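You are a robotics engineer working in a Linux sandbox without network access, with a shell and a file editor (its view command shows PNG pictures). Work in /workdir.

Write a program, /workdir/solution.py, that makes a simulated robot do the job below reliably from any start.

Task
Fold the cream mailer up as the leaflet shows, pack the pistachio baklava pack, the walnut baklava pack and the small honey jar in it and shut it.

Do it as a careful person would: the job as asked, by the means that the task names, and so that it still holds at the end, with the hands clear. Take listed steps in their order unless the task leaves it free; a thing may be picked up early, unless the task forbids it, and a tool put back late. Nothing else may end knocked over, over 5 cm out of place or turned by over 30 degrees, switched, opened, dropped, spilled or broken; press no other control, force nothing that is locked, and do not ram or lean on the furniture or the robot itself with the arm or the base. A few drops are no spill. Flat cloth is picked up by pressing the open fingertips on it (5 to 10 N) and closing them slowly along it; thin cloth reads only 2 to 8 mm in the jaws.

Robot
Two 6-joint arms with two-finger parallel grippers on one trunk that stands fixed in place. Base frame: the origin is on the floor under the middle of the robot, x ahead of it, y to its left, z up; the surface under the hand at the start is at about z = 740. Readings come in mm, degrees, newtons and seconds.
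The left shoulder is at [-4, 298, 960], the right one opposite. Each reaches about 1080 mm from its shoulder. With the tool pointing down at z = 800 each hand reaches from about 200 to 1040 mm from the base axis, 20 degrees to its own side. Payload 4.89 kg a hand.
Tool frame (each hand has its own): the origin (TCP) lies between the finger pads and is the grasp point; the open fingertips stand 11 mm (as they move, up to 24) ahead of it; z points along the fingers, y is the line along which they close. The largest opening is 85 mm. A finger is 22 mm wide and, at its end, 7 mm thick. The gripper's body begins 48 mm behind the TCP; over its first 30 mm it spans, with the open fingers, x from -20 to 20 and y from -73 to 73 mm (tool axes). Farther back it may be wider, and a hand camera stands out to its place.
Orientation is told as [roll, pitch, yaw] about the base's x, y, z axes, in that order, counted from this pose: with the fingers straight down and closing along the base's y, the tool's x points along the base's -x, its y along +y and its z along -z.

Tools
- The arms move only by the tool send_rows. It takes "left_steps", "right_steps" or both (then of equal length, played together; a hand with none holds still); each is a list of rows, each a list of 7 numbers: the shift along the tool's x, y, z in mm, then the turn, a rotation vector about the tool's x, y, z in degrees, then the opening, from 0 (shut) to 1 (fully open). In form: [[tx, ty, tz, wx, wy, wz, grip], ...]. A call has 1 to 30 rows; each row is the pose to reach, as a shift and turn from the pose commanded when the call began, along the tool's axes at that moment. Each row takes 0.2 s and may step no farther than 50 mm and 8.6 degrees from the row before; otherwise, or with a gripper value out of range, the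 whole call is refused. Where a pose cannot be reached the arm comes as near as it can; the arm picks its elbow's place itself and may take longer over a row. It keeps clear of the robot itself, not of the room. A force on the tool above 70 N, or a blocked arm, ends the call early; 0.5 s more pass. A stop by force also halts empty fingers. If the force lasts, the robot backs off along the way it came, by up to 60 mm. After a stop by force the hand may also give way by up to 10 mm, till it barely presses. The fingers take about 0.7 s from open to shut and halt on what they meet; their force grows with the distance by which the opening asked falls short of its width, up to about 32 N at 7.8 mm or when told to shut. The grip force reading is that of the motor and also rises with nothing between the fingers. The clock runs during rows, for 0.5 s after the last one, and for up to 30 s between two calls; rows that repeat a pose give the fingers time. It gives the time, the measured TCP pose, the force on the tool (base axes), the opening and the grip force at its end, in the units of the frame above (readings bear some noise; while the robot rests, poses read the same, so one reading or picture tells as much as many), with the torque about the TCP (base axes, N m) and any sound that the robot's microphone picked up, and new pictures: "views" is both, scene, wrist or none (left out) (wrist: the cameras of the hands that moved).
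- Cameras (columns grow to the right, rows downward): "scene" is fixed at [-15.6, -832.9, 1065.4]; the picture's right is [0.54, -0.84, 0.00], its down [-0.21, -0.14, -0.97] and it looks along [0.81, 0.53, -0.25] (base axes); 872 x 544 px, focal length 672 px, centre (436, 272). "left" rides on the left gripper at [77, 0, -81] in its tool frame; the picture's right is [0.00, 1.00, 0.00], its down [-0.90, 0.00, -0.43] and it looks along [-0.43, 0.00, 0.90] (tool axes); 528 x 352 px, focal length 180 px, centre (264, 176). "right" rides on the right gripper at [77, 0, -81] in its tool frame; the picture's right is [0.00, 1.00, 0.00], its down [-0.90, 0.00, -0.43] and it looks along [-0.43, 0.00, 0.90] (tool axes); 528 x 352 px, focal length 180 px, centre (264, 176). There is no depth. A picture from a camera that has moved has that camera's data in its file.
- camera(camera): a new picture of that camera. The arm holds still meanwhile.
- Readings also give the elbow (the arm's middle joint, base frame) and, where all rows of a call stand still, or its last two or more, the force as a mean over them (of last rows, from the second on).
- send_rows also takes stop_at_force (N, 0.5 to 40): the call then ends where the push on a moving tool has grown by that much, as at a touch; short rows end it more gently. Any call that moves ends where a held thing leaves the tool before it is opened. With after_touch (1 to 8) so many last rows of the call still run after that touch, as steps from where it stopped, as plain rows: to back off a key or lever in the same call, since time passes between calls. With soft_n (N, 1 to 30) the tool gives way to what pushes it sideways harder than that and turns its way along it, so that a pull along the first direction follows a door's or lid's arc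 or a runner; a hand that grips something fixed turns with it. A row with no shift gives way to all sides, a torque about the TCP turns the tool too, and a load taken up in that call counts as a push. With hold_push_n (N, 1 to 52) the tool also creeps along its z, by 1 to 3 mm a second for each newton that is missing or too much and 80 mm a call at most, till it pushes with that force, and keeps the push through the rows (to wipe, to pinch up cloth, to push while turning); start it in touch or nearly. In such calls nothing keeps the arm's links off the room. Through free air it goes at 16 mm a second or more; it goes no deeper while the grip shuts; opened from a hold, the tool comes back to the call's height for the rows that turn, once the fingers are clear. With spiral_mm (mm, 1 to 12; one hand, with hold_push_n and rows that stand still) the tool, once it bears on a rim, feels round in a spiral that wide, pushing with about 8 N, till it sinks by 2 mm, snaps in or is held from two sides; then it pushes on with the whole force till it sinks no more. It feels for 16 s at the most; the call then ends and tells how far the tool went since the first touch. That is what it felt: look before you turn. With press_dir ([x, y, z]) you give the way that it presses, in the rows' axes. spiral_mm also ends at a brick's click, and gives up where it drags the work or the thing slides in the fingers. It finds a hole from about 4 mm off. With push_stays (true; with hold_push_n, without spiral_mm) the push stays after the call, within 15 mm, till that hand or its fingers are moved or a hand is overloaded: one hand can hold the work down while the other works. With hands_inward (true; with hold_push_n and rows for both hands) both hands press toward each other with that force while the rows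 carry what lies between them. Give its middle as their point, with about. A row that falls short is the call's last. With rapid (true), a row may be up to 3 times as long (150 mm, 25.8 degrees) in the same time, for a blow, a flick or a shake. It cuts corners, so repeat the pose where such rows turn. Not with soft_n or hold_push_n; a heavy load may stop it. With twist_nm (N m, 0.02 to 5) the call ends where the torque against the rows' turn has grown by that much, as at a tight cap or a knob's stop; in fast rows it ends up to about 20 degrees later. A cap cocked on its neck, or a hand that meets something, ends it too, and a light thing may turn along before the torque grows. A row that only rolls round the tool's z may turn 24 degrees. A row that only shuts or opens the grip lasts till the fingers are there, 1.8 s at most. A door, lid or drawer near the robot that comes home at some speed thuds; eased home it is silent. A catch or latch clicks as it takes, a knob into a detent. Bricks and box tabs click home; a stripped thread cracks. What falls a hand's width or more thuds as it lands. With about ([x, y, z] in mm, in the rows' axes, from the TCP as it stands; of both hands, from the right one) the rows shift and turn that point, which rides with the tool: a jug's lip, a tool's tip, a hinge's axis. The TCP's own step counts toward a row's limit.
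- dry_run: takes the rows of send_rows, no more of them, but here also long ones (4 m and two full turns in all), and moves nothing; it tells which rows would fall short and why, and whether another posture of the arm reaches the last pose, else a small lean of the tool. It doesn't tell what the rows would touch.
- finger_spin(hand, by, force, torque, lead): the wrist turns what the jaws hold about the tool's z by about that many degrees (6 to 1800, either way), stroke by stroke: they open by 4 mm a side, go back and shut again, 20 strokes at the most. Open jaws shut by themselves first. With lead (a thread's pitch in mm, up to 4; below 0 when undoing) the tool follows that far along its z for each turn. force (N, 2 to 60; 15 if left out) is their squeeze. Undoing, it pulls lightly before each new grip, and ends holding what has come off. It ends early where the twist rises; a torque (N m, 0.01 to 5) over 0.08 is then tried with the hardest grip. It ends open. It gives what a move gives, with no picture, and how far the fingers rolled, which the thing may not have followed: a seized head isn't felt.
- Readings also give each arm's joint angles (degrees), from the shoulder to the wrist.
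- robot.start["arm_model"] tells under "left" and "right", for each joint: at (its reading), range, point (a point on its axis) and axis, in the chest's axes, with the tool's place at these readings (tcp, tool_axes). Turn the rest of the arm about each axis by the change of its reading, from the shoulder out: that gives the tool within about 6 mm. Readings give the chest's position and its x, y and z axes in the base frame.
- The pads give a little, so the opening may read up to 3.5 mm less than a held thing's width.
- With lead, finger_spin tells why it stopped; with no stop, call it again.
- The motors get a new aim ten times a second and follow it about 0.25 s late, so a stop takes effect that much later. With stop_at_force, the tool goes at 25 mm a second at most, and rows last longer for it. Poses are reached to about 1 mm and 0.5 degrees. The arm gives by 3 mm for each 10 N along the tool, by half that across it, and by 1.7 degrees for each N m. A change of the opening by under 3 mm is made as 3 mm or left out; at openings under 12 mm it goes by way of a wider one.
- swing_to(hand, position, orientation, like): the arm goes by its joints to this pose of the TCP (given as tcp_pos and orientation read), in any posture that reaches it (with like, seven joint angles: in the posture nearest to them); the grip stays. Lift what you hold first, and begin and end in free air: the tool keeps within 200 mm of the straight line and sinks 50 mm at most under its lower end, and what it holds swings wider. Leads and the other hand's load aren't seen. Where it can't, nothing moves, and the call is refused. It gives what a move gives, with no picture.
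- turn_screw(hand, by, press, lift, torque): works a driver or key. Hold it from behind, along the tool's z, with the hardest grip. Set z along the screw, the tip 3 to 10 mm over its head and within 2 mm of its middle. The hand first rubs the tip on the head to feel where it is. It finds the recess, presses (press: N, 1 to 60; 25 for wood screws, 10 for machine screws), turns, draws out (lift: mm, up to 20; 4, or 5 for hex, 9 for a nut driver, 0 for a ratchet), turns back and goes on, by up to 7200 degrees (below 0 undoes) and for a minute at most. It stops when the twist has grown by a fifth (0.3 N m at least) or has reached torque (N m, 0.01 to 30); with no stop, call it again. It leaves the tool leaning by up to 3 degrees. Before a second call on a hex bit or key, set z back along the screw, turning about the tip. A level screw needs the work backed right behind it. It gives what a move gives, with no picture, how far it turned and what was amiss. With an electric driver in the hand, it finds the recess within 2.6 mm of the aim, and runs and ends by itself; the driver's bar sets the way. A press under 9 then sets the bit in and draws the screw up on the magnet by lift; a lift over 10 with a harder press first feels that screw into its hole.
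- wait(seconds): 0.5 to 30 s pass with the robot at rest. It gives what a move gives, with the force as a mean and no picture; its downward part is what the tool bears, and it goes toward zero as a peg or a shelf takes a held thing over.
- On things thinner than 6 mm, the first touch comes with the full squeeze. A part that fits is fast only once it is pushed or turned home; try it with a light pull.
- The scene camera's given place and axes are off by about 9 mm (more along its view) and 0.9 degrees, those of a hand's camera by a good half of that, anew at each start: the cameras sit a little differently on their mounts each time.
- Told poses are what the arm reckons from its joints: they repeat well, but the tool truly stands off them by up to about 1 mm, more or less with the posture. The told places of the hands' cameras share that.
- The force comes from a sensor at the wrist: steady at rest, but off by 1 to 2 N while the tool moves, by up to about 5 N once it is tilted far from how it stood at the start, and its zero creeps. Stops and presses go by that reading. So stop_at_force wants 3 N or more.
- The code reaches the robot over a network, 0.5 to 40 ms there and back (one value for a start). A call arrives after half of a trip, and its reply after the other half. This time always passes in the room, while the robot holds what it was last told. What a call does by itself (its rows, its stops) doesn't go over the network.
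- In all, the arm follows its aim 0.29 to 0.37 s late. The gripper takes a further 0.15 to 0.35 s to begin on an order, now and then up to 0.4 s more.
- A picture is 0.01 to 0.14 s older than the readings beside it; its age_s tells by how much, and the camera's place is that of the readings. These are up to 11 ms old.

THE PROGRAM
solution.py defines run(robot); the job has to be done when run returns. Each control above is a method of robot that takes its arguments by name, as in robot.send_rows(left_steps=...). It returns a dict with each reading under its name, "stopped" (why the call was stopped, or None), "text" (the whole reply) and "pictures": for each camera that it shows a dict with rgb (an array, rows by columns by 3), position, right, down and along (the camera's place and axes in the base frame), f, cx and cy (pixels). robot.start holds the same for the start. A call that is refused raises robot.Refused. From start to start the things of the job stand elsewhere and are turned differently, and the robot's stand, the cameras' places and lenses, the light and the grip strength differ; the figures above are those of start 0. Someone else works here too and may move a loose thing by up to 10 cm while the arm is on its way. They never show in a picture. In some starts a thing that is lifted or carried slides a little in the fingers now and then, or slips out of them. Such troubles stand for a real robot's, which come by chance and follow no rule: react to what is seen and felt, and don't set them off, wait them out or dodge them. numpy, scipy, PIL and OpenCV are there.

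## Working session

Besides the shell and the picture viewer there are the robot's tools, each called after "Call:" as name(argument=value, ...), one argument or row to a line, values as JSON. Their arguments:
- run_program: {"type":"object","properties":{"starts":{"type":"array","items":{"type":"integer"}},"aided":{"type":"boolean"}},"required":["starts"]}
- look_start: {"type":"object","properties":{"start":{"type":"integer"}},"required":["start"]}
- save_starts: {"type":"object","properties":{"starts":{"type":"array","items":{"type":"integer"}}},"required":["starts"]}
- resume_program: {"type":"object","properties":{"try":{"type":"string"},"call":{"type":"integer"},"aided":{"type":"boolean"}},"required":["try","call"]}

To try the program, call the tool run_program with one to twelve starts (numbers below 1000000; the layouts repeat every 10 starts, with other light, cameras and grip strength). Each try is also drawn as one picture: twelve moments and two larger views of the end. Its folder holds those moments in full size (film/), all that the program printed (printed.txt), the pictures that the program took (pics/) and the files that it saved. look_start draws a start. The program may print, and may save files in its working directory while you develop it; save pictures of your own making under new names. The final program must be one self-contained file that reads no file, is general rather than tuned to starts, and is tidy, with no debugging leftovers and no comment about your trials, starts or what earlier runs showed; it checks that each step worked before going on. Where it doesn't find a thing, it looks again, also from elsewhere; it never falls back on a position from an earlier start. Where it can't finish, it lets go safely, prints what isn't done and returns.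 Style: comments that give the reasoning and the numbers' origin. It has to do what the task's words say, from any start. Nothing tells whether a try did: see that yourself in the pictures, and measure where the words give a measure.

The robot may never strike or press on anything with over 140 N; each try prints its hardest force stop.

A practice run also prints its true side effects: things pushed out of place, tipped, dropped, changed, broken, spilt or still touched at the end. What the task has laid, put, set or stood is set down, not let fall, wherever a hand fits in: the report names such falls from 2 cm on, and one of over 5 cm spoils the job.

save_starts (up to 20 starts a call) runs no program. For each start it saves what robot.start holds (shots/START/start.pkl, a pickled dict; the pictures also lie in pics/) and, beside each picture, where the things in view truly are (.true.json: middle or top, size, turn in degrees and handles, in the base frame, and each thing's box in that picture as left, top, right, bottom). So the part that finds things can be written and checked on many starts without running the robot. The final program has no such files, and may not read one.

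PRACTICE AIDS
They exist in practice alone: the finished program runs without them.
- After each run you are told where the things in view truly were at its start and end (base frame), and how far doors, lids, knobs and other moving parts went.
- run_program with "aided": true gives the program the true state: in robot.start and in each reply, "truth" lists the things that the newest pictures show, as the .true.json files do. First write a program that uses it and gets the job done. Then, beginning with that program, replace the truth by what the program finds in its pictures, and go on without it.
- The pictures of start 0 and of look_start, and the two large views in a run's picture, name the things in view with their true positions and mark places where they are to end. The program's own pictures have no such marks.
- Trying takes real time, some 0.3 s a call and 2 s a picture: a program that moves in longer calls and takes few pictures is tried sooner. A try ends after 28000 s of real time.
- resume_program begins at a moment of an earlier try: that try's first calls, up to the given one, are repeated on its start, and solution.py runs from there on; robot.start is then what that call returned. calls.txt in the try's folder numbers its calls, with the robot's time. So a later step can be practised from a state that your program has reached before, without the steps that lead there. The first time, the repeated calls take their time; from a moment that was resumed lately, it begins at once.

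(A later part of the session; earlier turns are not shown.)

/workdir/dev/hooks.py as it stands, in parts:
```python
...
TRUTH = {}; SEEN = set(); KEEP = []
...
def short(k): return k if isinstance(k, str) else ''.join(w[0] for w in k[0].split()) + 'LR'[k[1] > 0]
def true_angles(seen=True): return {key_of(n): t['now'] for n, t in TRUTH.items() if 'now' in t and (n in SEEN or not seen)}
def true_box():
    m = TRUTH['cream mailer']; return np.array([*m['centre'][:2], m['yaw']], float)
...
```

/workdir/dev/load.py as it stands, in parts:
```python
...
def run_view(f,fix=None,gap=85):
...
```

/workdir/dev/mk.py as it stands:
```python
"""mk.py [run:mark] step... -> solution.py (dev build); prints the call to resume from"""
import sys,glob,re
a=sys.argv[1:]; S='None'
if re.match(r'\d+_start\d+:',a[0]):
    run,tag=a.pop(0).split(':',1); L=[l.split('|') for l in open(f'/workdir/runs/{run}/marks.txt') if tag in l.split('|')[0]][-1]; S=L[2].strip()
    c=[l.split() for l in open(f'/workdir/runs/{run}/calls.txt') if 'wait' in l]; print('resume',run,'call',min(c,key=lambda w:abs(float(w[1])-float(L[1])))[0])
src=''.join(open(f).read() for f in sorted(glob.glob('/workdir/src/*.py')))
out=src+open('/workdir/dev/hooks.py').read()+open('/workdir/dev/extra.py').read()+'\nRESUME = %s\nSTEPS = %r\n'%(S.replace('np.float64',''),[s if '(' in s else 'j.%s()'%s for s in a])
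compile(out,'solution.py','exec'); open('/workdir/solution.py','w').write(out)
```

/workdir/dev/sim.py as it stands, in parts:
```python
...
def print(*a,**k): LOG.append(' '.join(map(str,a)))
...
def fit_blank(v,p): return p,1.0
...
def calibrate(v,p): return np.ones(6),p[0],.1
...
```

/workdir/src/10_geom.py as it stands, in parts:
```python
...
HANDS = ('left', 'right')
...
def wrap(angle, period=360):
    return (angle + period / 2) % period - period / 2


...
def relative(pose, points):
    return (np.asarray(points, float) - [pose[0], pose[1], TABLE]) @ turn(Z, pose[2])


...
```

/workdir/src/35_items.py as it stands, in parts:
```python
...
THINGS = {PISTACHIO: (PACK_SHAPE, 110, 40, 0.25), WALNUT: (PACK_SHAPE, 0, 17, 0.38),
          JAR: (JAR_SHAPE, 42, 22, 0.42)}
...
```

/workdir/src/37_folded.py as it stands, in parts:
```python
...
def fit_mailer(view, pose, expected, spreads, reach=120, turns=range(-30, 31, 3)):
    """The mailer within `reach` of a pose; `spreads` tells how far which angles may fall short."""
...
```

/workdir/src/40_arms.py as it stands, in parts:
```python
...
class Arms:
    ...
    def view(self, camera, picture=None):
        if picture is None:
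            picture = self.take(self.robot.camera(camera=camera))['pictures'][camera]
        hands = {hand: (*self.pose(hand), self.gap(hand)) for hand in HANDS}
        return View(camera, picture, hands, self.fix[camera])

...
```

```bash
cd /workdir; ls runs/078_start48 | head; ls runs/078_start48/pics | wc -l; head -5 runs/078_start48/calls.txt; grep -v "camera$\|send_rows$\|wait$" runs/078_start4[5-9]/calls.txt | head -20; cat dev/fake_mark.py; cat dev/hooks.py
```

```text
calls.txt
film
film.png
pics
printed.txt
solution.py
104
1 3.7 s send_rows
2 6.5 s send_rows
3 6.5 s camera
4 9.4 s send_rows
5 9.4 s camera
"""fake_mark.py run like_run call side holder things-dict : adds a mark to an unaided run, from its pictures"""
exec(open('/workdir/dev/load.py').read())
run,like,call,side,holder=sys.argv[1:6]
S=eval(open(f'/workdir/runs/{like}/marks.txt').readline().split('|')[2])
F=sorted(glob.glob(f'/workdir/runs/{run}/pics/*.png')); F=[f for f in F if '000_' not in f]
for hand in HANDS:
    V=[run_view(f) for f in F if hand in f][:3]
    P=[fit_blank(v,np.array(S['box']))[0] for v in V]
    fix,pose,mis=calibrate(V,P); print(hand,fix,pose,mis); S['fix'][hand]=fix.round(2).tolist()
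S['side']=int(side); S['holder']=eval(holder); S.update(eval(sys.argv[6]))
t=[l.split()[1] for l in open(f'/workdir/runs/{run}/calls.txt') if l.split()[0]==call][0]
open(f'/workdir/runs/{run}/marks.txt','a').write('c%s|%s|%r\n'%(call,t,S))


# ======== dev hooks
import pickle
np.set_printoptions(precision=1, suppress=True, linewidth=200)
_print = print
def print(*a, **k):
    with open('log.txt', 'a') as f: _print(*a, **k, file=f)
    if str(a[0]).startswith(('TROUBLE', 'Traceback', 'Not done', 'Done')): _print(*a, **k)
TRUTH = {}; SEEN = set(); KEEP = []
_take = Arms.take
def take(self, reply):
    if reply.get('truth'):
        SEEN.clear()
        for t in reply['truth']: TRUTH[t['name']] = t; SEEN.add(t['name'])
    extra = [l for l in reply.get('text', '').split('\n') if l and not l.startswith(('left', 'right', 't:', 'chest', 'stops so', 'age', 'pict', 'taken'))]
    if extra and 'push' not in ' '.join(extra)[:60]: print('   !', ' / '.join(extra)[:230])
    return _take(self, reply)
Arms.take = take
def key_of(n):
    w = n[13:].split(); s = {'left': -1, 'right': 1}.get(w[0])
    if s: return {'front ear': 'front ear', 'back ear': 'back ear', 'outer wall': 'outer', 'wall top': 'top', 'inner wall': 'inner', 'lid wing': 'wing'}[' '.join(w[1:])], s
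    return w[0]
def short(k): return k if isinstance(k, str) else ''.join(w[0] for w in k[0].split()) + 'LR'[k[1] > 0]
def true_angles(seen=True): return {key_of(n): t['now'] for n, t in TRUTH.items() if 'now' in t and (n in SEEN or not seen)}
def true_box():
    m = TRUTH['cream mailer']; return np.array([*m['centre'][:2], m['yaw']], float)
LAST = {}
def changed():
    c = {k: a for k, a in true_angles().items() if abs(a - LAST.get(k, 0)) > 0.9}; LAST.update(c)
    return ' '.join('%s=%.0f' % (short(k), a) for k, a in c.items())
def note(self, tag, cam='scene'):
    cam = cam if TRUTH else None
    F = {h: (self.arms.force(h) @ turn(Z, self.box[2])).round(1).tolist() for h in HANDS}
    if cam: self.arms.view(cam)
    if not TRUTH: return print(tag, F)
    d = true_box() - self.box; d[2] = wrap(d[2]); d[:2] = d[:2] @ turn(Z, self.box[2])[:2, :2]
    print(tag, 'L', *F['left'], 'R', *F['right'], '|', d.round() + 0 if 'cream mailer' in SEEN else '?', TRUTH['cream mailer'].get('tilt') or '', changed())
Job.note = note
def state(job): return repr({'box': job.box.round(2).tolist(), 'angles': job.angles, 'edge': job.edge.round(2).tolist(), 'side': job.side, 'home': {h: [v.round(3).tolist() for v in p] for h, p in job.home.items()}, 'things': {n: p.round(1).tolist() for n, p in job.things.items()}, 'fix': {h: f.round(2).tolist() for h, f in job.arms.fix.items()}, 'places': [(job.box if p is None else p).round(2).tolist() for p in (job.folding_place, job.packing_place)], 'holder': job.holder, 'contents': {n: p.round(1).tolist() for n, p in job.contents.items() if p is not None}, 'opening': {h: float(g) for h, g in job.arms.opening.items()}})
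def mark(job, tag):
    print('==', tag, job.arms.readings['t'])
    job.arms.take(job.arms.robot.wait(seconds=.5)); open('marks.txt', 'a').write('%s|%.1f|%s\n' % (tag, job.arms.readings['t'], state(job)))
def restore(job, S):
    job.box = np.array(S['box']); job.angles = S['angles']; job.edge = np.array(S['edge']); job.side = S['side']
    if 'home' in S: job.home = {h: tuple(map(np.array, p)) for h, p in S['home'].items()}
    job.things = {n: np.array(p) for n, p in S['things'].items()}; job.arms.fix = {h: np.array(f) for h, f in S['fix'].items()}; job.arms.opening = S['opening']
    job.holder = S.get('holder'); job.contents = {n: np.array(p) for n, p in S.get('contents', {}).items()}
    if 'places' in S: job.folding_place, job.packing_place = map(np.array, S['places'])
def run(robot):
    job = Job(robot)
    if RESUME: restore(job, RESUME)
    for step in STEPS:
        try: exec(step, globals(), {'j': job})
        except Trouble as e: print('TROUBLE', step, e); break
        except Exception: import traceback; print(traceback.format_exc()); break
        mark(job, step)
    for hand in HANDS if 'shut' in STEPS[-1] else ():
        try: job.clear_hand(hand)
        except Exception: import traceback; print(traceback.format_exc())
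    if KEEP: pickle.dump(KEEP, open('keep.pkl', 'wb'))
```

View /workdir/runs/078_start48/film.png

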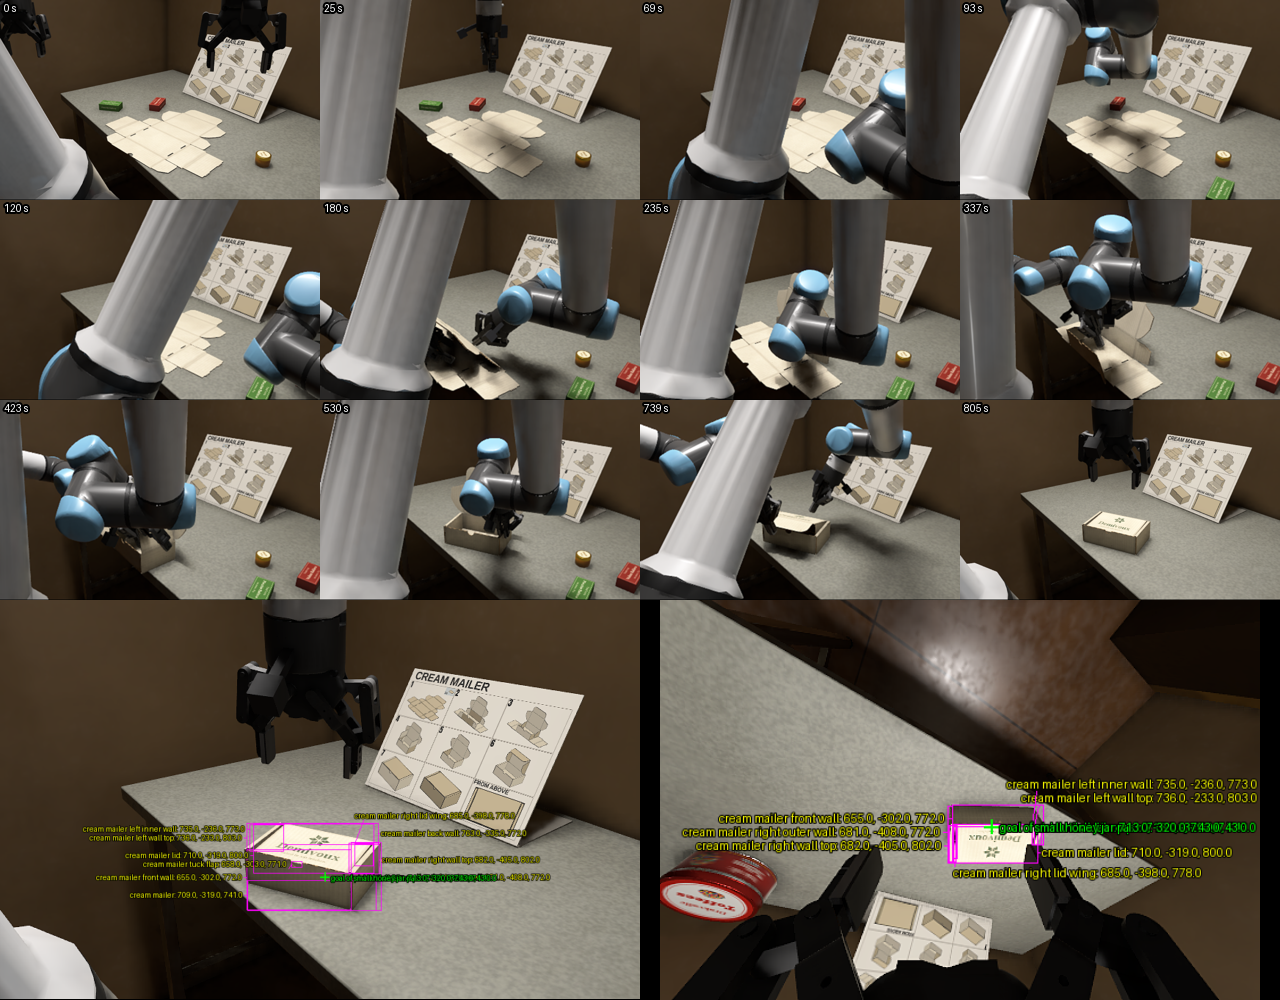

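```bash
cd /workdir && awk '$2>395' runs/078_start48/calls.txt | awk '{printf "%s:%s%s ", $1,$2,substr($4,1,1)} END{print ""}'; ls runs/078_start48/pics | grep png | tr '\n' ' '; ls -d runs/*start*8; cat runs/078_start48/printed.txt
```

```text
163:398.7s 164:401.6s 165:403.1s 166:404.6s 167:406.7s 168:406.8c 169:412.9s 170:423.4s 171:429.2s 172:431.4s 173:434.2s 174:440.0s 175:442.3s 176:445.2s 177:446.5s 178:448.6s 179:448.6c 180:453.2s 181:456.1s 182:461.6s 183:463.7s 184:466.6s 185:466.6c 186:473.3s 187:482.8s 188:488.6s 189:490.7s 190:493.6s 191:499.3s 192:501.6s 193:504.5s 194:505.5s 195:506.6s 196:508.7s 197:508.7c 198:513.1s 199:517.0s 200:519.8s 201:523.1s 202:525.2s 203:530.1s 204:531.8s 205:533.7s 206:535.8s 207:535.8c 208:539.7s 209:542.0s 210:542.0c 211:543.4s 212:545.9s 213:547.8s 214:549.7s 215:553.5s 216:558.0s 217:560.0s 218:561.6s 219:563.8s 220:565.1s 221:566.8s 222:566.8c 223:572.6s 224:576.0s 225:578.9s 226:579.7s 227:581.4s 228:584.8s 229:584.8c 230:588.7s 231:591.8s 232:593.1s 233:593.2c 234:594.5s 235:597.0s 236:598.9s 237:600.8s 238:604.9s 239:609.4s 240:611.4s 241:613.1s 242:615.2s 243:616.5s 244:618.2s 245:618.2c 246:624.0s 247:627.5s 248:630.0s 249:630.9s 250:632.6s 251:636.0s 252:636.0c 253:639.5s 254:642.2s 255:642.2c 256:643.6s 257:646.1s 258:648.7s 259:650.6s 260:655.4s 261:659.9s 262:661.7s 263:663.4s 264:665.5s 265:666.9s 266:670.2s 267:670.2c 268:676.0s 269:678.9s 270:680.4s 271:684.5s 272:690.2s 273:691.9s 274:694.4s 275:698.4s 276:699.6s 277:701.5s 278:704.0s 279:707.0s 280:710.5s 281:716.0s 282:718.1s 283:719.4s 284:721.8s 285:726.3s 286:728.6s 287:730.1s 288:731.6s 289:733.8s 290:733.8c 291:739.5s 292:741.2s 293:742.5s 294:749.2s 295:752.3s 296:755.5s 297:755.5c 298:760.6s 299:767.3s 300:768.4s 301:771.0s 302:772.6s 303:774.1s 304:777.5s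 305:780.1s 306:781.6s 307:786.4s 308:786.4c 309:790.5s 310:794.5s 311:797.9s 312:799.1s 313:803.1s 314:805.2s 
000_left.png 000_right.png 000_scene.png 004_left.png 006_left.png 009_left.png 013_right.png 015_right.png 018_right.png 022_right.png 033_right.png 037_right.png 050_right.png 054_right.png 065_right.png 069_right.png 082_right.png 089_right.png 092_right.png 094_right.png 096_right.png 099_right.png 101_right.png 103_right.png 107_right.png 125_right.png 132_right.png 135_right.png 141_left.png 152_left.png 159_left.png 166_left.png 173_left.png 180_right.png 187_right.png 194_right.png 205_right.png 218_right.png 224_left.png 238_left.png 249_right.png 252_right.png 265_right.png 272_right.png 277_right.png 289_right.png 297_right.png 300_right.png 313_right.png 337_right.png 345_left.png 357_right.png runs/002_start8
runs/003_start8
runs/004_start8
runs/005_start8
runs/006_start8
runs/007_start8
runs/008_start8
runs/009_start8
runs/010_start8
runs/011_start8
runs/012_start8
runs/013_start8
runs/014_start8
runs/015_start8
runs/016_start8
runs/017_start8
runs/018_start8
runs/019_start8
runs/020_start8
runs/021_start8
runs/022_start8
runs/023_start8
runs/024_start8
runs/025_start8
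runs/026_start8
runs/027_start8
runs/028_start8
runs/029_start8
runs/030_start8
runs/031_start8
runs/032_start8
runs/033_start8
runs/034_start8
runs/035_start8
runs/036_start8
runs/037_start8
runs/038_start8
runs/039_start8
runs/040_start8
runs/041_start8
runs/042_start8
runs/043_start8
runs/044_start8
runs/058_start28
runs/063_start38
runs/078_start48
Done: the mailer is folded, packed and shut.
```

```bash
cd /workdir && cat src/50_scene.py src/55_carry.py
```

```text
# ---------------------------------------------------------------- knowing the scene, getting about

def panel_points(corners):
    low, high = corners.min(0), corners.max(0)
    grid = np.stack(np.meshgrid(*(np.arange(a + 5, b, 10) for a, b in zip(low, high))), -1).reshape(-1, 2)
    points = np.vstack([corners, along_outline(corners, 6)[0], grid[depth_in(corners, grid) > 3]])
    return np.c_[points, np.full(len(points), CARD / 2)]


PANEL_POINTS = {name: panel_points(panel[3]) for name, panel in PANELS.items()}


def card_points(angles):
    frames = placed(angles)
    return np.vstack([points @ frames[name][0].T + frames[name][1] for name, points in PANEL_POINTS.items()])


def thing_points(name, pose):
    shape = THINGS[name][0]
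    rim = along_outline(convex(shape[:, :2]), 8)[0]
    return on_table(pose, prism(np.vstack([rim, rim / 2]), shape[:, 2].max()))


def robot_points(hand, pose, gap):
    """Points on a hand and on the skin of its wrist and forearm."""
    ball = np.vstack([np.eye(3), -np.eye(3), BOX_CORNERS / np.sqrt(3)])
    skin = arm_points(hand, *pose)[2:, None] + (ARM_RADIUS - 10) * ball
    return np.vstack([hand_points(*pose, gap), skin.reshape(-1, 3)])


def arm_room(hand, pose, obstacles):
    return min(obstacles.query(arm_points(hand, *pose), distance_upper_bound=200)[0].min(), 200) - ARM_RADIUS


# (up, back toward the shoulder), shortest first; the upright lid is 230 mm high.
DETOURS = ((0, 0), (50, 0), (30, 60), (110, 30), (60, 140), (190, 70), (150, 200), (280, 130))

# Camera places in the box frame, from which the floor, the walls and the lid all show.
EYES = np.array([(140, -195, 225), (90, -170, 300), (180, -170, 230), (60, -240, 240)], float)
HIGH_EYES = np.array([(25, -115, 300), (50, -140, 330), (90, -170, 300)], float)     # to see what is in it


def looking(hand, target, distance, tilt, spin):
    """Hand pose that has a point in the part of the picture that the fingers leave free."""
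    toward = unit([-0.27, 0, 1])
    while True:
        tcp = target + 250 * Z
        for _ in range(3):
            R = with_spin(hand, tcp, leaning(target - SHOULDER[hand], tilt), spin)
            tcp = target - R @ (CAMERA_MOUNT + distance * toward)
        if stretch(hand, tcp, R) < FULL_STRETCH - 30 or tilt > 55:
            return tcp, R
        tilt += 4


class Scene:
    """What is known of the table, the mailer and the things, and how the hands get about in it."""

    def __init__(self, robot):
        self.arms = Arms(robot)
        self.box = None         # the mailer's pose
        self.angles = {}        # its creases; none listed lie flat
        self.edge = None        # a pose on the table's edge
        self.things = {}        # name: pose, while it stands on the table
        self.surveyed = []      # views of the table before anything was moved
        self.home = dict(self.arms.aim)

    def in_base(self, side, tcp, R, box=None):
        """Base-frame pose of a right-hand pose in the box frame, mirrored to `side`."""
        box = self.box if box is None else box
        tcp, R = mirrored(side, tcp, R)
        return on_table(box, tcp), turn(Z, box[2]) @ R

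    def standing(self, card=None, without=None):
        """Points on the things and on the mailer (or on `card` in its stead)."""
        if card is None:
            card = [] if self.box is None else on_table(self.box, card_points(self.angles))
        return np.vstack([np.reshape(card, (-1, 3))] + [thing_points(name, pose) for name, pose in self.things.items()
                                                        if name != without])

    def straying(self, hand, pose, anywhere=False):
        """How far the forearm swings out beyond where it began.

        As a rule that only counts where furniture may stand: beside the table and off the robot's base.
        """
        start, now = (arm_points(hand, *p)[9:] - SHOULDER[hand] for p in (self.home[hand], pose))
        outward = unit(np.cross(Z, start[0])) * np.sign(SHOULDER[hand][1])
        counts = np.linalg.norm(now[:, :2], axis=1) > 250
        if self.edge is not None:
            counts &= relative(self.edge, now + SHOULDER[hand])[:, 1] < 0
        return (now[counts | anywhere] @ outward).max(initial=0)

    def clearance(self, hand, pose, gap, obstacles):
        """Room round the hand, its load and its arm at a pose; below 0 where the arm cannot reach it."""
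        points, rooms = hand_points(*pose, gap), [arm_room(hand, pose, obstacles)]
        if self.arms.load[hand] is not None:
            load = pose[0] + self.arms.load[hand] @ pose[1].T
            points = np.vstack([points, load])
            # A load stays over the table, so that it would not fall to the floor.
            rooms += [obstacles.query(load)[0].min(), relative(self.edge, load)[:, 1].min() + 20]
        over = points[:, 2] - TABLE
        if self.edge is not None:
            over = np.maximum(over, -relative(self.edge, points)[:, 1])
        return min(*rooms, distance_to_hand(obstacles.data, *pose, gap), over.min(), 4 * spare_reach(hand, *pose))

    def obstacles(self, hand):
        """What a hand has to keep clear of now."""
        other = OTHER[hand]
        arm = robot_points(other, self.arms.pose(other), self.arms.opening[other])
        return cKDTree(np.vstack([self.standing(), arm]))

    def free_way(self, hand, tcp, R, gap):
        """Corners of the shortest of some detours to a pose that keeps the hand clear."""
        arms, obstacles = self.arms, self.obstacles(hand)
        start, end = arms.aim[hand], (tcp, R)
        gaps = {arms.opening[hand], gap}
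        allowed = max(self.straying(hand, pose, anywhere=True) for pose in (start, end)) + 32

        def room(pose):
            return min(allowed - self.straying(hand, pose), *(self.clearance(hand, pose, g, obstacles) for g in gaps))

        def eased(pose, up, back):
            homeward = unit((SHOULDER[hand] - pose[0]) * [1, 1, 0])
            return pose[0] + up * Z + back * homeward, pose[1]

        ends = [(pose[0], room(pose) - 2) for pose in (start, end)]

        def wanted(pose):       # either end may be tight, but the way has to widen from there
            return min(25, *(tight + 0.2 * norm(pose[0] - place) for place, tight in ends))

        options = []
        for (at_start, at_end), (up, back) in product(product((1, 0), repeat=2), DETOURS):
            corners = [eased(start, up, back * at_start), eased(end, up, back * at_end), end] if up else [end]
            poses = [p for a, b in zip([start] + corners, corners) for p in blend(hand, a, b, 18)]
            rooms = np.array([room(pose) for pose in poses])
            if rooms.min() >= min(2, *map(last, ends)):
                options.append(((rooms - [wanted(pose) for pose in poses]).min(), corners))
                if options[-1][0] >= 0:
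                    break
        if not options:
            raise Trouble(f'the {hand} hand finds no free way')
        return [(*corner, gap) for corner in max(options, key=first)[1]]

    def travel(self, hand, tcp, R, gap):
        """Take a hand to a pose, or as far as it gets before it loses its load."""
        for _ in range(3):
            self.arms.fly(hand, self.free_way(hand, tcp, R, gap), rest=2)
            if norm(self.arms.pose(hand)[0] - tcp) < 3 or self.arms.has_lost(hand):
                return
        raise Trouble(f'the {hand} hand does not get where it should')

    def parking(self, hand):
        """A pose out of the other hand's way: high up and drawn back from the box toward the shoulder."""
        work = self.home[hand][0] if self.box is None else self.box
        toward = np.r_[work[:2] - SHOULDER[hand][:2], 0]
        tcp = SHOULDER[hand] + np.clip(norm(toward) - 250, 350, 440) * unit(toward) + 70 * Z
        return tcp, with_spin(hand, tcp, leaning(toward, 10), 0)

    def park(self, hand):
        self.travel(hand, *self.parking(hand), 85)

    def surroundings(self, card=None, without=None):
        """For each hand, what it has to keep clear of once the other one is parked."""
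        standing = self.standing(card, without)
        return {OTHER[hand]: cKDTree(np.vstack([standing, robot_points(hand, self.parking(hand), 85)]))
                for hand in HANDS}

    def look_at(self, spot, distance):
        """A view of a spot from the nearer hand, unless only the other one gets there without straying."""
        obstacles, options = self.surroundings(), []
        for hand, more, spin in product(HANDS, (0, 80), (0, 60, -60)):
            pose = looking(hand, spot, distance + more, 15, spin)
            if self.clearance(hand, pose, 85, obstacles[hand]) > 30:
                options.append(((self.straying(hand, pose) > 15, hand != self.near_hand(spot), more), hand, pose))
        if not options:
            return []
        _, hand, pose = min(options, key=first)
        self.park(OTHER[hand])
        self.arms.fly(hand, self.free_way(hand, *pose, 85), rest=2)
        return [self.arms.view(hand)]

    def spreads(self, doubted=()):
        """The creases that are free to move, and by how much they may fall short of what is noted."""
        rolled = [s for s in HAND_OF if self.angles.get(('inner', s), 0) > 70]
        locked = [(name, s) for s in rolled for name in ('outer', 'top', 'inner', 'front ear', 'back ear')]
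        locked += ['back', 'front'] if len(rolled) == 2 else []
        return {name: max(angle + 10, 30) if name in doubted else 8 for name, angle in self.angles.items()
                if name in doubted or name not in locked}

    def see_box(self, side, *doubted, eyes=EYES):
        """Look at the partly folded mailer from a front corner; note its pose and its folds."""
        hand = HAND_OF[side]
        for eye in eyes:
            R = axes_from([20, 10, 35] - eye, -Z) @ turn(Y, 18)
            pose = self.in_base(side, eye - R @ CAMERA_MOUNT, R)
            if self.clearance(hand, pose, 85, self.obstacles(hand)) < 15 or abs(spin_of(hand, *pose)) > 170:
                continue
            self.travel(hand, *pose, 85)
            view = self.arms.view(hand)
            fit = fit_mailer(view, self.box, self.angles, self.spreads(doubted))
            self.keep(hand, view, fit, doubted)     # dev
            if fit.match > 1.7 * BY_CHANCE:
                self.box, self.angles = fit.pose, dict(fit.angles)
                return view
        raise Trouble('the mailer is lost from sight')

    def near_hand(self, point):
        return min(HANDS, key=lambda hand: norm(point[:2] - SHOULDER[hand][:2]))

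    # ------------------------------------------------------------ the first survey

    def spot_blank(self):
        """A rough pose of the flat blank: from the pictures at hand, else by looking about."""
        pictures = self.arms.robot.start['pictures']
        found = [search_blank(self.arms.view(camera, pictures[camera]))
                 for camera in (*HANDS, 'scene') if camera in pictures]
        spots = [np.array([x, y, TABLE]) for x in (700, 900) for y in (0, -350, 350)]
        while True:
            for pose, _ in found:
                # Clutter matches up to 0.47, so it takes one good view or two that agree.
                if sum(match for other, match in found if norm(apart(pose, other) * [1, 1, 6]) < 90) > 0.55:
                    return pose
            if not spots:
                raise Trouble('the flat mailer is not to be seen')
            found += map(search_blank, self.look_at(spots.pop(0), 430))

    def see_blank(self, hand, distance=380, spin=0):
        """Look at the flat blank and note its pose; gives the view."""
        # A camera that is not yet trued up may be 15 mm off, so that less of the rim agrees.
        enough = 0.4 if self.arms.fix[hand].any() else 0.15
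        for attempt in range(4):
            middle = on_table(self.box, 60 * Y)
            self.travel(hand, *looking(hand, middle, distance + 25 * attempt, 0, spin - 30 * attempt), 85)
            view = self.arms.view(hand)
            fit = fit_blank(view, self.box)
            if fit[1] < 0.6:
                fit = max(fit, fit_blank(view, search_blank(view)[0]), key=last)
            if fit[1] > enough:
                self.box = fit[0]
                return view
        raise Trouble('the flat mailer is lost from sight')

    def survey(self):
        """Find the blank, true both hand cameras up on it, then find the edge and the things."""
        self.box = self.spot_blank()
        near = self.near_hand(self.box)
        seen = self.surveyed
        for hand in (OTHER[near], near):
            self.park(OTHER[hand])
            for _ in range(3):      # views that disagree mean that the blank was moved meanwhile
                views, poses = [], []
                for distance, spin in ((340, -65), (400, 0), (340, 65)):
                    views.append(self.see_blank(hand, distance, spin))
                    poses.append(self.box)
                fix, pose, misfit = calibrate(views, poses)
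                if misfit < 0.45:       # pixels; a blank that lies still fits to about 0.2
                    break
            else:
                raise Trouble(f'the {hand} camera gives no steady view of the mailer')
            self.arms.fix[hand], self.box = fix, pose
            seen += views
        self.edge = find_table_edge(seen, self.box)
        if self.edge is None:
            raise Trouble("the table's edge is not to be seen")
        for name in THINGS:
            self.find(name, seen)

    def find(self, name, views=()):
        """Note a thing's pose: from the given views, else by looking along the table."""
        here = relative(self.edge, on_table(self.box, np.zeros(3)))[0]
        likely = 1 if name == JAR else -1
        spots = [on_table(self.edge, [here + side * x, y, 0])
                 for x, y in ((300, 150), (330, 330), (480, 150)) for side in (likely, -likely)]
        expected = self.things.pop(name, None)
        if expected is not None:
            spots.insert(0, on_table(expected, np.zeros(3)))
        while True:
            fits = [f for f in (find_thing(view, name, self.edge, expected) for view in views) if f]
            if fits:
                self.things[name] = max(fits, key=last)[0]
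                return self.things[name]
            if not spots:
                raise Trouble(f'the {name} is not to be seen')
            views = self.look_at(spots.pop(0), 330)


# ---------------------------------------------------------------- carrying things

# Leaning adds reach. Beyond 35 degrees the hand meets the box's front wall, beyond 45 the table.
TILTS = (0, 10, 20, 28, 35, 45)
STAND_OFF = 100     # from here a thing shows whole between the open fingers


def best_way(there, back):
    """(margin, hand, hand pose at one place, at the other) for the hand and tilt that suit both best."""
    return max(((min(there[key][0], back[key][0]) - 0.3 * key[1], key[0], there[key][1], back[key][1])
                for key in there if key in back), key=first)


class Carrier(Scene):
    """Picking things up and setting them down."""

    carried = None      # the thing last picked up
    origin = None       # the hand pose at which that was

    def margin(self, hand, pose, obstacles):
        """How well a gripping pose suits the arm, in mm; the fingers' own room counts fivefold."""
        tcp, R = pose
        spin = abs(spin_of(hand, tcp, R))
        margin = min(spare_reach(hand, tcp, R), spare_reach(hand, tcp + 90 * Z, R), 160 - spin, 70)
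        if margin > 0 and obstacles is not None:
            near = obstacles[hand]
            margin = min(margin, arm_room(hand, pose, near), 5 * distance_to_hand(near.data, *pose, 64))
        if margin > 0 and self.straying(hand, pose) > 15:       # only if the other hand is much worse off
            margin *= 0.45
        return margin - 0.02 * spin

    def ways(self, name, poses, tilts, level=0.0, obstacles=None):
        """(hand, tilt): (margin, hand pose), for the best of some poses."""
        return {(hand, tilt): max(((self.margin(hand, grip, obstacles), grip)
                                   for grip in (holding(name, pose, tilt, level) for pose in poses)), key=first)
                for hand in HANDS for tilt in tilts}

    def ways_on_table(self, name, pose, card=None):
        yaws = range(0, 360, 30) if name == JAR else (90, 270)      # a pack fits the jaws only across
        return self.ways(name, [pose + [0, 0, yaw] for yaw in yaws], TILTS, 0, self.surroundings(card, name))

    def ways_in_box(self, name, box, side):
        """Packs go in lengthwise from front to back, leaning away from the lid; the jar is held across."""
        x, y = (JAR_X, JAR_Y) if name == JAR else (PACK_PLACES[name][0], 0)
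        yaws, tilts = ((90, 270), TILTS[:2]) if name == JAR else ((0,), TILTS[:-1])
        spot = on_table(box, [side * x, y, 0])[:2]
        return self.ways(name, [np.r_[spot, box[2] + yaw] for yaw in yaws], tilts, CARD)

    def bare(self, points):
        """Whether the survey's pictures show nothing but table at these points."""
        for view in sorted(self.surveyed, key=lambda view: norm(view.eye - points.mean(0))):
            if view.shows(view.project(points), 2).all():
                return looks_like_table(view, points, self.edge)
        return False

    def draw_aside(self, name, goal):
        """Slide a thing that cannot be gripped to where it can, with the fingertips on its top."""
        pose, height = self.things[name], THINGS[name][0][:, 2].max()
        standing, obstacles = cKDTree(self.standing(without=name)), self.surroundings(without=name)
        shifts = [np.r_[turn(Z, a)[:2, 0] * d, 0] for d in (40, 75, 110, 150, 200) for a in range(0, 360, 30)]

        def free(shift):
            swept = np.vstack([thing_points(name, pose + u * shift) for u in (0.4, 0.7, 1)])
            return standing.query(swept)[0].min() > 10 and relative(self.edge, swept)[:, 1].min() > 10

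        def merit(shift):       # no farther than it takes for an easy grip
            return min(best_way(self.ways_on_table(name, pose + shift), goal)[0], 35) - 0.03 * norm(shift)

        margin, shift = max(((merit(shift), shift) for shift in shifts if free(shift)), key=first, default=(-1, None))
        top, options = on_table(pose, height * Z), []
        for hand in HANDS:
            for lean, spin in product((10, 25, 40, 55), (0, 90, -90)):
                R = with_spin(hand, top, leaning(top - SHOULDER[hand], lean), spin)
                tcp = fingertip_on(top, -Z, R)
                if margin > 0:
                    room = min(self.clearance(hand, (tcp + by, R), 0, obstacles[hand]) for by in (0 * Z, 40 * Z, shift))
                    share = 0.45 if self.straying(hand, (tcp, R)) > 15 else 1
                    options.append((min(room, 20) * share - 0.05 * lean, hand, tcp, R))
        room, hand, tcp, R = max(options, key=first, default=(-1, None, None, None))
        if room < 0:
            raise Trouble(f'the {name} is out of reach')
        print('  draw', name, hand, shift, margin, room)        # dev
        self.park(OTHER[hand])
        self.travel(hand, tcp + 35 * Z, R, 0)
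        self.arms.move(hand, [(tcp + 2 * Z, R)], 15)
        self.arms.press(hand, 11)       # the reading of a leaning hand may be 5 N off
        self.arms.move(hand, [(self.arms.aim[hand][0] + shift, R)], 8, 2,
                       hold_push_n=11, press_dir=(R.T @ -Z).tolist())
        self.arms.shift(hand, 40 * Z)
        self.things[name] = pose + shift
        self.find(name)

    def pick_up(self, name, goal):
        """Grip a thing and lift it; gives the hand, and its pose for setting the thing down."""
        for _ in range(8):
            margin, hand, grip, place = best_way(self.ways_on_table(name, self.things[name]), goal)
            print('  pick', name, hand, margin, grip[1][:, 2])      # dev
            if margin < -4:
                self.draw_aside(name, goal)
            elif self.lift(name, hand, *grip):
                return hand, place
        raise Trouble(f'the {name} cannot be picked up')

    def lift(self, name, hand, tcp, R):
        """One try at a grip; if it fails, the thing's pose is noted anew."""
        arms, before = self.arms, self.things[name]
        self.park(OTHER[hand])
        self.travel(hand, tcp - STAND_OFF * R[:, 2], R, 85)
        seen = find_thing(arms.view(hand), name, self.edge, before)
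        if seen is None:
            self.find(name)
            return False
        self.things[name] = pose = seen[0]
        change = np.r_[pose[:2] - before[:2], 0 if name == JAR else wrap(pose[2] - before[2], 180)]
        print('  seen', seen, change)       # dev
        if norm(change) > 10:       # moved meanwhile: the grip has to be chosen anew
            return False
        tcp, R = on_table(before + change, relative(before, tcp)), turn(Z, change[2]) @ R
        if not (arms.move(hand, [(tcp - 45 * R[:, 2], R, 64)], 25)['stopped']
                or arms.move(hand, [(tcp, R)], 5, stop_at_force=8)['stopped']):
            arms.move(hand, [(tcp, R, WIDTH[name] - 7)], rest=3)        # 7 mm short gives nearly the full grip
            print('  gap', arms.gap(hand), arms.readings[hand + '_finger_force'])       # dev
            if abs(arms.gap(hand) - WIDTH[name]) < 4:       # the pads give by up to 3.5 mm
                arms.load[hand] = (thing_points(name, pose) - tcp) @ R
                arms.move(hand, [(tcp + 8 * Z, R), (tcp + 40 * Z, R)], 12, rest=2)
                if arms.grips(hand):
                    self.carried, self.origin = name, (tcp, R)
                    del self.things[name]
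                    return True
        self.let_go(hand, 64)
        self.find(name)
        return False

    def let_go(self, hand, gap, aside=0 * Y):
        tcp, R = self.arms.aim[hand]
        self.arms.load[hand] = None
        self.arms.move(hand, [(tcp, R, gap)], rest=2)
        self.arms.fly(hand, [(tcp + 75 * Z, R), (tcp + 75 * Z + aside, R)], 20)

    def set_down(self, hand, name, tcp, R, over=40, aside=0 * Y):
        """Carry a thing over its place and lower it till it stands; tells if it got there.

        The hand comes and goes `over` mm higher, by way of a spot `aside` from there. Where the
        thing is let go, or lost on the way, is noted as its pose.
        """
        arms = self.arms
        self.travel(hand, tcp + over * Z + aside, R, arms.opening[hand])
        self.held(hand, name, tcp, R)       # dev
        if arms.grips(hand):
            arms.move(hand, [(tcp + over * Z, R), (tcp + 12 * Z, R)], 5, stop_at_force=6)
        if arms.grips(hand) and arms.pose(hand)[0][2] < tcp[2] + 18:
            arms.move(hand, [(tcp - 4 * Z, R)], 3, stop_at_force=4)
        print('  down', arms.pose(hand)[0] - tcp, arms.force(hand))     # dev
        if arms.grips(hand) and arms.pose(hand)[0][2] > tcp[2] + 18:      # something is in the way
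            arms.move(hand, [(tcp + over * Z, R), (tcp + over * Z + aside, R)], 12)
            if norm(tcp - self.origin[0]) < 1:
                raise Trouble(f'the {name} finds no place to stand')
            self.set_down(hand, name, *self.origin)
            return False
        held = arms.grips(hand)
        self.things[name] = np.r_[arms.pose(hand)[0][:2], 0]
        self.let_go(hand, WIDTH[name] + 7, aside)
        return held
```

```bash
cd /workdir && ls runs/063_start38 runs/058_start28; cut -c1-60 runs/063_start38/marks.txt; grep "pack(JAR)" runs/063_start38/marks.txt
```

```text
runs/058_start28:
calls.txt
film
film.png
keep.pkl
log.txt
marks.txt
pics
printed.txt
solution.py

runs/063_start38:
calls.txt
film
film.png
keep.pkl
log.txt
marks.txt
pics
printed.txt
solution.py
j.survey()|26.9|{'box': [699.06, -321.85, -125.48], 'angles'
j.choose_places()|29.1|{'box': [699.06, -321.85, -125.48], '
j.put_things_ready()|86.6|{'box': [699.06, -321.85, -125.48]
back|167.1|{'box': [624.72, -275.23, -134.61], 'angles': {'b
front|218.8|{'box': [626.32, -275.6, -135.55], 'angles': {'b
ears|320.6|{'box': [626.85, -277.57, -135.06], 'angles': {'b
j.fold_up()|436.1|{'box': [627.9, -276.16, -135.83], 'angles
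j.pack(PISTACHIO)|510.9|{'box': [705.16, -317.21, -104.87], 
j.pack(WALNUT)|561.6|{'box': [706.81, -313.63, -105.14], 'an
j.pack(JAR)|596.8|{'box': [706.52, -313.47, -105.18], 'angle
bent|661.1|{'box': [707.21, -313.81, -105.5], 'angles': {'ba
j.shut()|714.7|{'box': [708.59, -315.22, -105.61], 'angles':
j.pack(JAR)|596.8|{'box': [706.52, -313.47, -105.18], 'angles': {'back': np.float64(88.8729347111734), 'lid': np.float64(-11.736186685369074), 'tuck': np.float64(0.5595270024943023), ('wing', 1): np.float64(9.311269143484598), ('wing', -1): np.float64(2.248602738121091), ('back ear', 1): 90, ('back ear', -1): 90, 'front': np.float64(87.47879253633339), ('front ear', 1): 90, ('front ear', -1): 90, ('outer', 1): 90, ('top', 1): 90, ('inner', 1): 90, ('outer', -1): 90, ('top', -1): 90, ('inner', -1): 90}, 'edge': [620.49, -244.03, -134.69], 'side': 1, 'home': {'left': [[646.3, 14.4, 989.9], [[-1.0, 0.0, 0.0], [0.0, 1.0, 0.0], [0.0, 0.0, -1.0]]], 'right': [[570.0, -512.5, 986.4], [[-1.0, -0.002, 0.0], [-0.002, 1.0, 0.0], [0.0, 0.0, -1.0]]]}, 'things': {}, 'fix': {'left': [-1.68, -1.07, -2.65, 0.12, -0.48, 0.25], 'right': [-4.22, -0.57, -5.03, 0.14, -0.09, -0.07], 'scene': [0.0, 0.0, 0.0, 0.0, 0.0, 0.0]}, 'places': [[629.13, -280.8, -134.69], [702.62, -325.36, -104.69]], 'holder': None, 'contents': {'pistachio baklava pack': [-43.1, 4.6, 2.9], 'walnut baklava pack': [-2.2, 2.8, 0.1], 'small honey jar': [44.7, -7.7, 15.2]}, 'opening': {'left': 85.0, 'right': 85.0}}
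```

```bash
cd /workdir && cat > dev/fake_mark.py <<'EOF'
"""fake_mark.py run like_run:tag call "{overrides}" : adds a mark to an unaided run, from its pictures"""
exec(open('/workdir/dev/load.py').read())
run,like,call=sys.argv[1:4]; like,tag=like.split(':')
L=open(f'/workdir/runs/{like}/marks.txt').readlines()
S0=eval(L[0].split('|')[2]); S=eval([l for l in L if tag in l.split('|')[0]][-1].split('|')[2])
F=sorted(glob.glob(f'/workdir/runs/{run}/pics/*.png')); F=[f for f in F if '000_' not in f]
for hand in HANDS:
    V=[run_view(f) for f in F if hand in f][:3]
    P=[fit_blank(v,np.array(S0['box']))[0] for v in V]
    fix,pose,mis=calibrate(V,P); print(hand,fix,pose,mis); S['fix'][hand]=fix.round(2).tolist()
S.update(eval(sys.argv[4]))
t=[l.split()[1] for l in open(f'/workdir/runs/{run}/calls.txt') if l.split()[0]==call][0]
open(f'/workdir/runs/{run}/marks.txt','a').write('c%s|%s|%r\n'%(call,t,S))
EOF
python3 dev/fake_mark.py 078_start48 063_start38:JAR 267 "{'box':[708,-318,-106.5]}"
cat >> dev/extra.py <<'EOF'
def tell(j):
    j.arms.view('scene'); print('TRUE', true_box(), ' '.join('%s=%.1f' % (short(k), a) for k, a in true_angles(False).items()), [(n[:4], relative(true_box(), TRUTH[n]['centre']), wrap(TRUTH[n]['yaw'] - true_box()[2] - 90, 180)) for n in THINGS if n in TRUTH])
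EOF
python3 dev/mk.py 078_start48:c267 "j.see_box(1, eyes=HIGH_EYES)" "tell(j)" shut "tell(j)"
```

```text
left [ 1.5  4.8  1.6  0.2 -0.4  0.3] [ 698.7 -324.5 -125.8] 0.15621148258575873
right [ 3.2 -3.4 -3.5  0.1  0.3 -0. ] [ 699.7 -321.8 -125.5] 0.13184255854034727
resume 078_start48 call 155
```

Call:
resume_program(
  try="078_start48",
  call=267,
  aided=true,
)

```text
start 48: the program ran to its end; ended at 795 s after 56 calls; force stops 0; side effects: none; picture: runs/079_start48/film.png
truly, at the start (base frame, mm): cream mailer middle [699.0, -322.0, 741.0], turned -126.0 degrees; pistachio baklava pack middle [934.0, -87.0, 754.0], turned -95.0 degrees; cream mailer inside top [702.0, -324.0, 743.0], turned -126.0 degrees; walnut baklava pack middle [978.0, -278.0, 754.0], turned -11.0 degrees; small honey jar middle [618.0, -639.0, 756.0], turned -164.0 degrees; cream mailer right inner wall middle [587.0, -477.0, 741.0], turned to 0.0 degrees (shut 90.0, open 0.0); cream mailer right wall top middle [607.0, -450.0, 741.0], turned to 0.0 degrees (shut 90.0, open 0.0); cream mailer left front ear middle [697.0, -178.0, 741.0], turned to -0.0 degrees (shut 90.0, open 0.0); cream mailer right front ear middle [562.0, -365.0, 741.0], turned to -0.0 degrees (shut 90.0, open 0.0); cream mailer right outer wall middle [626.0, -422.0, 741.0], turned to -0.0 degrees (shut 90.0, open 0.0); cream mailer front wall middle [629.0, -271.0, 741.0], turned to 0.0 degrees (shut 90.0, open 0.0); cream mailer right back ear middle [701.0, -465.0, 741.0], turned to 0.0 degrees (shut 90.0, open 0.0); cream mailer left inner wall middle [811.0, -167.0, 741.0], turned to 0.0 degrees (shut 90.0, open 0.0); cream mailer left wall top middle [791.0, -194.0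, 741.0], turned to 0.0 degrees (shut 90.0, open 0.0); cream mailer left outer wall middle [772.0, -221.0, 741.0], turned to -0.0 degrees (shut 90.0, open 0.0)
truly, at the end (base frame, mm): cream mailer middle [708.0, -319.0, 741.0], turned -107.0 degrees; pistachio baklava pack middle [720.0, -272.0, 757.0], turned 163.0 degrees; cream mailer inside top [712.0, -321.0, 743.0], turned -107.0 degrees; walnut baklava pack middle [711.0, -316.0, 757.0], turned -17.0 degrees; small honey jar middle [684.0, -362.0, 759.0], turned -61.0 degrees; cream mailer lid middle [709.0, -320.0, 800.0], turned to 91.5 degrees (shut 90.0, open 0.0); cream mailer left wall top middle [734.0, -233.0, 803.0], turned to 82.2 degrees (shut 90.0, open 0.0); cream mailer front wall middle [654.0, -303.0, 772.0], turned to 89.5 degrees (shut 90.0, open 0.0); cream mailer tuck flap middle [657.0, -304.0, 771.0], turned to 88.1 degrees (shut 90.0, open 0.0); cream mailer left lid wing middle [733.0, -241.0, 778.0], turned to 89.0 degrees (shut 90.0, open 0.0); cream mailer left inner wall middle [733.0, -237.0, 773.0], turned to 97.1 degrees (shut 90.0, open 0.0); cream mailer left outer wall middle [735.0, -230.0, 772.0], turned to 89.6 degrees (shut 90.0, open 0.0); cream mailer right wall top middle [682.0, -406.0, 802.0], turned to 92.5 degrees (shut 90.0, open 0.0); cream mailer back wall middle [762.0, -336.0, 772.0], turned to 90.9 degrees (shut 90.0, open 0.0); cream mailer right lid wing middle [685.0, -399.0, 778.0], turned to 89.0 degrees (shut 90.0, open 0.0); cream mailer right front ear middle [652.0, -396.0, 771.0], turned to 89.5 degrees (shut 90.0, open 0.0)
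truly, parts that move: cream mailer right inner wall turns from 90 (shut) to 0 (open) degrees: 0 at the start, -0.1 to 109.6 on the way, 86.8 at the end; cream mailer right wall top turns from 90 (shut) to 0 (open) degrees: 0 at the start, 0 to 99 on the way, 92.5 at the end; cream mailer left front ear turns from 90 (shut) to 0 (open) degrees: -0 at the start, -34.3 to 162.4 on the way, 89.5 at the end; cream mailer right front ear turns from 90 (shut) to 0 (open) degrees: -0 at the start, -34.3 to 160.8 on the way, 89.5 at the end; cream mailer right outer wall turns from 90 (shut) to 0 (open) degrees: -0 at the start, -0 to 90.4 on the way, 89.6 at the end; cream mailer front wall turns from 90 (shut) to 0 (open) degrees: 0 at the start, 0 to 148.4 on the way, 89.5 at the end; cream mailer right back ear turns from 90 (shut) to 0 (open) degrees: 0 at the start, -33.6 to 161.8 on the way, 89.5 at the end; cream mailer left inner wall turns from 90 (shut) to 0 (open) degrees: 0 at the start, 0 to 109.3 on the way, 97.1 at the end
```

```bash
cd /workdir && cat runs/079_start48/log.txt | cut -c1-330
```

```text
see 0 r m 0.55 moved [ 1. -2.  2.] err [ 1. -0.  0.]  | lid=-8 wR=9 tR=93 front=90 tL=82 iR=86 feR=90 oR=90 back=89
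== j.see_box(1, eyes=HIGH_EYES) 671.5
TRUE [ 706. -317. -105.] tuck=-0.0 lid=-7.8 wR=8.9 tR=92.9 wL=0.0 front=89.5 tL=81.8 iR=86.5 feR=89.5 oR=89.6 back=89.4 [('pist', array([-47.3,  -1.3,  17. ]), np.float64(0.0)), ('waln', array([-3.4,  1.2, 17. ]), np.float64(0.0)), ('smal', array([48.2, -9.9, 19. ]), np.float64(-44.0))]
== tell(j) 674.8
gripped 3.2 3.2 L 1.3 0.2 0.6 R -1.6 0.7 -0.1 | [-1.  0.  0.] 2 lid=10 wR=24 wL=24 oL=90 iL=97 beR=90
wings L -7.4 2.4 4.0 R 5.1 1.6 0.4 | [ 1. -3.  0.]  lid=50 wR=94 wL=93 feL=90
lowered L -2.5 1.1 0.2 R 0.5 -1.5 6.3 | [-1. -4.  0.]  lid=88 wR=89 back=91
bend L -2.5 -7.6 13.1 R 1.7 2.3 8.0 | [ 0.  3. -1.]  tuck=56 lid=86 front=91
see 1 r m 0.55 moved [ 1.  1. -1.] err [ 0. -1.  0.]  | tuck=26 lid=69 wL=88
== bent 737.5
toggle L -0.4 -2.6 -0.2 R 0.8 2.8 0.2 | [ 0.  3. -1.]  tuck=119 lid=45 wR=88 back=90
see 2 l m 0.55 moved [ 1.  2. -1.] err [1. 0. 0.]  | tuck=63 lid=44
tucked L -1.9 -1.6 3.0 R 0.6 2.3 0.2 | [0. 1. 0.]  tuck=113 lid=66
see 3 r m 0.60 moved [-0.  0.  1.] err [1. 0. 1.]  | tuck=88 lid=92 wR=89 front=90
== j.shut() 790.4
TRUE [ 708. -319. -107.] tuck=88.1 lid=91.5 wR=89.0 tR=92.5 wL=89.0 front=89.5 tL=82.2 iR=86.8 feR=89.5 oR=89.6 back=90.9 oL=89.6 iL=97.1 feL=89.5 beR=89.5 [('pist', array([-48.5,  -2.3,  17. ]), np.float64(0.0)), ('waln', array([-3.7,  2. , 17. ]), np.float64(0.0)), ('smal', array([ 48.1, -10.4,  19. ]), np.float64(-44.0))]
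== tell(j) 793.8
```

```bash
cd /workdir && for r in 078_start45 078_start46 078_start47 078_start48 078_start49; do echo $r; python3 - <<EOF
L=[l.split() for l in open('runs/$r/calls.txt')]
t=[0]+[float(l[1]) for l in L]
d=[round(b-a,1) for a,b in zip(t,t[1:])]
for i,l in enumerate(L):
    if 9<d[i]<11 and l[3]=='send_rows' and d[i+1]>4.5 and d[i-1]>3 and t[i]>300 and t[i]<560: print(l[0], [(x if L[i+k-1][3]=='send_rows' else L[i+k-1][3][0]) for k,x in enumerate(d[i-1:i+14])])
EOF
done
cat dev/load.py; cat > /tmp/b.py <<'EOF'
exec(open('/workdir/dev/load.py').read())
S=eval([l for l in open('/workdir/runs/078_start48/marks.txt')][-1].split('|')[2])
for f in ('218_right','224_left','238_left'):
    v=run_view(f'/workdir/runs/078_start48/pics/{f}.png', np.array(S['fix'][f[4:]])) if run_view.__code__.co_argcount>1 else None
    A=dict(S['angles'])
    if f!='238_left': A.update({(n,-1):0 for n in ('outer','top','inner')})
    fit=fit_mailer(v,np.array([627,-277,-135.]),A,{n:8 for n in ('back','front','lid','tuck')})
    print(f,fit.pose,fit.match)
EOF
python3 /tmp/b.py
```

```text
078_start45
149 [6.0, 9.4, 6.5, 2.1, 2.8, 1.5, 2.2, 2.9, 0.9, 0.9, 2.1, 'c', 4.5, 2.8, 5.4]
167 [6.5, 9.5, 5.8, 2.1, 2.8, 1.0, 3.1, 3.0, 1.2, 2.1, 'c', 4.2, 2.9, 2.7, 3.3]
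078_start46
129 [5.5, 9.4, 5.8, 2.0, 2.8, 1.2, 2.2, 2.8, 1.3, 2.1, 'c', 4.6, 3.2, 2.7, 3.0]
078_start47
127 [5.8, 9.4, 5.6, 1.4, 0.8, 2.0, 2.8, 1.2, 2.2, 2.8, 1.2, 2.1, 'c', 4.5, 3.2]
078_start48
170 [6.1, 10.5, 5.8, 2.2, 2.8, 5.8, 2.3, 2.9, 1.3, 2.1, 'c', 4.6, 2.9, 5.5, 2.1]
187 [6.7, 9.5, 5.8, 2.1, 2.9, 5.7, 2.3, 2.9, 1.0, 1.1, 2.1, 'c', 4.4, 3.9, 2.8]
078_start49
120 [7.4, 9.6, 6.2, 0.9, 2.1, 2.9, 1.5, 2.3, 2.9, 1.3, 2.2, 'c', 4.3, 2.9, 5.5]
138 [5.7, 9.5, 5.9, 2.1, 2.9, 1.5, 2.3, 2.9, 1.3, 2.1, 'c', 4.6, 3.7, 2.8, 3.3]
import glob,pickle,json,sys,time
exec(''.join(open(f).read() for f in sorted(glob.glob('/workdir/src/*.py'))))
np.set_printoptions(precision=1,suppress=True,linewidth=170)
def shot(s):
    th={}
    for f in glob.glob(f'/workdir/shots/{s}/pics/*.true.json'):
        for t in json.load(open(f))['things']: th[t['name']]=t
    return pickle.load(open(f'/workdir/shots/{s}/start.pkl','rb')),th
def tp(t): return np.array([*t['centre'][:2],t['yaw']])
def dp(a,b): d=np.array(a,float)-b; d[2]=wrap(d[2]); return d
def hands_of(st): return {h:(np.array(st[h+'_tcp_pos']),Rotation.from_euler('xyz',st[h+'_orientation'],degrees=True).as_matrix()@TOOL_DOWN,st[h+'_finger_gap']) for h in HANDS}
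from PIL import Image
def run_state(run): return eval(open(f'/workdir/runs/{run}/marks.txt').readlines()[-1].split('|')[2])
def run_view(f,fix=None,gap=85):
    d=json.load(open(f.replace('.png','.json'))); cam=f.split('_')[-1][:-4]
    d=d.get('camera',d) if not 'position' in d else d
    pic={k:np.array(d[k],float) for k in ('position','right','down','along')}; pic.update({k:d[k] for k in ('f','cx','cy')}); pic['rgb']=np.array(Image.open(f).convert('RGB'))
    hands={}
    if cam!='scene':
        a=np.radians(25.6); x=-np.cos(a)*pic['down']-np.sin(a)*pic['along']; R=axes_from(-np.sin(a)*pic['down']+np.cos(a)*pic['along'],x); hands[cam]=(pic['position']-R@CAMERA_MOUNT,R,gap)
    return View(cam,pic,hands,np.zeros(6) if fix is None else np.array(fix[cam]))Traceback (most recent call last):
  File "/tmp/b.py", line 4, in <module>
    v=run_view(f'/workdir/runs/078_start48/pics/{f}.png', np.array(S['fix'][f[4:]])) if run_view.__code__.co_argcount>1 else None
      ~~~~~~~~^^^^^^^^^^^^^^^^^^^^^^^^^^^^^^^^^^^^^^^^^^^^^^^^^^^^^^^^^^^^^^^^^^^^^^
  File "<string>", line 21, in run_view
IndexError: only integers, slices (`:`), ellipsis (`...`), numpy.newaxis (`None`) and integer or boolean arrays are valid indices
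```

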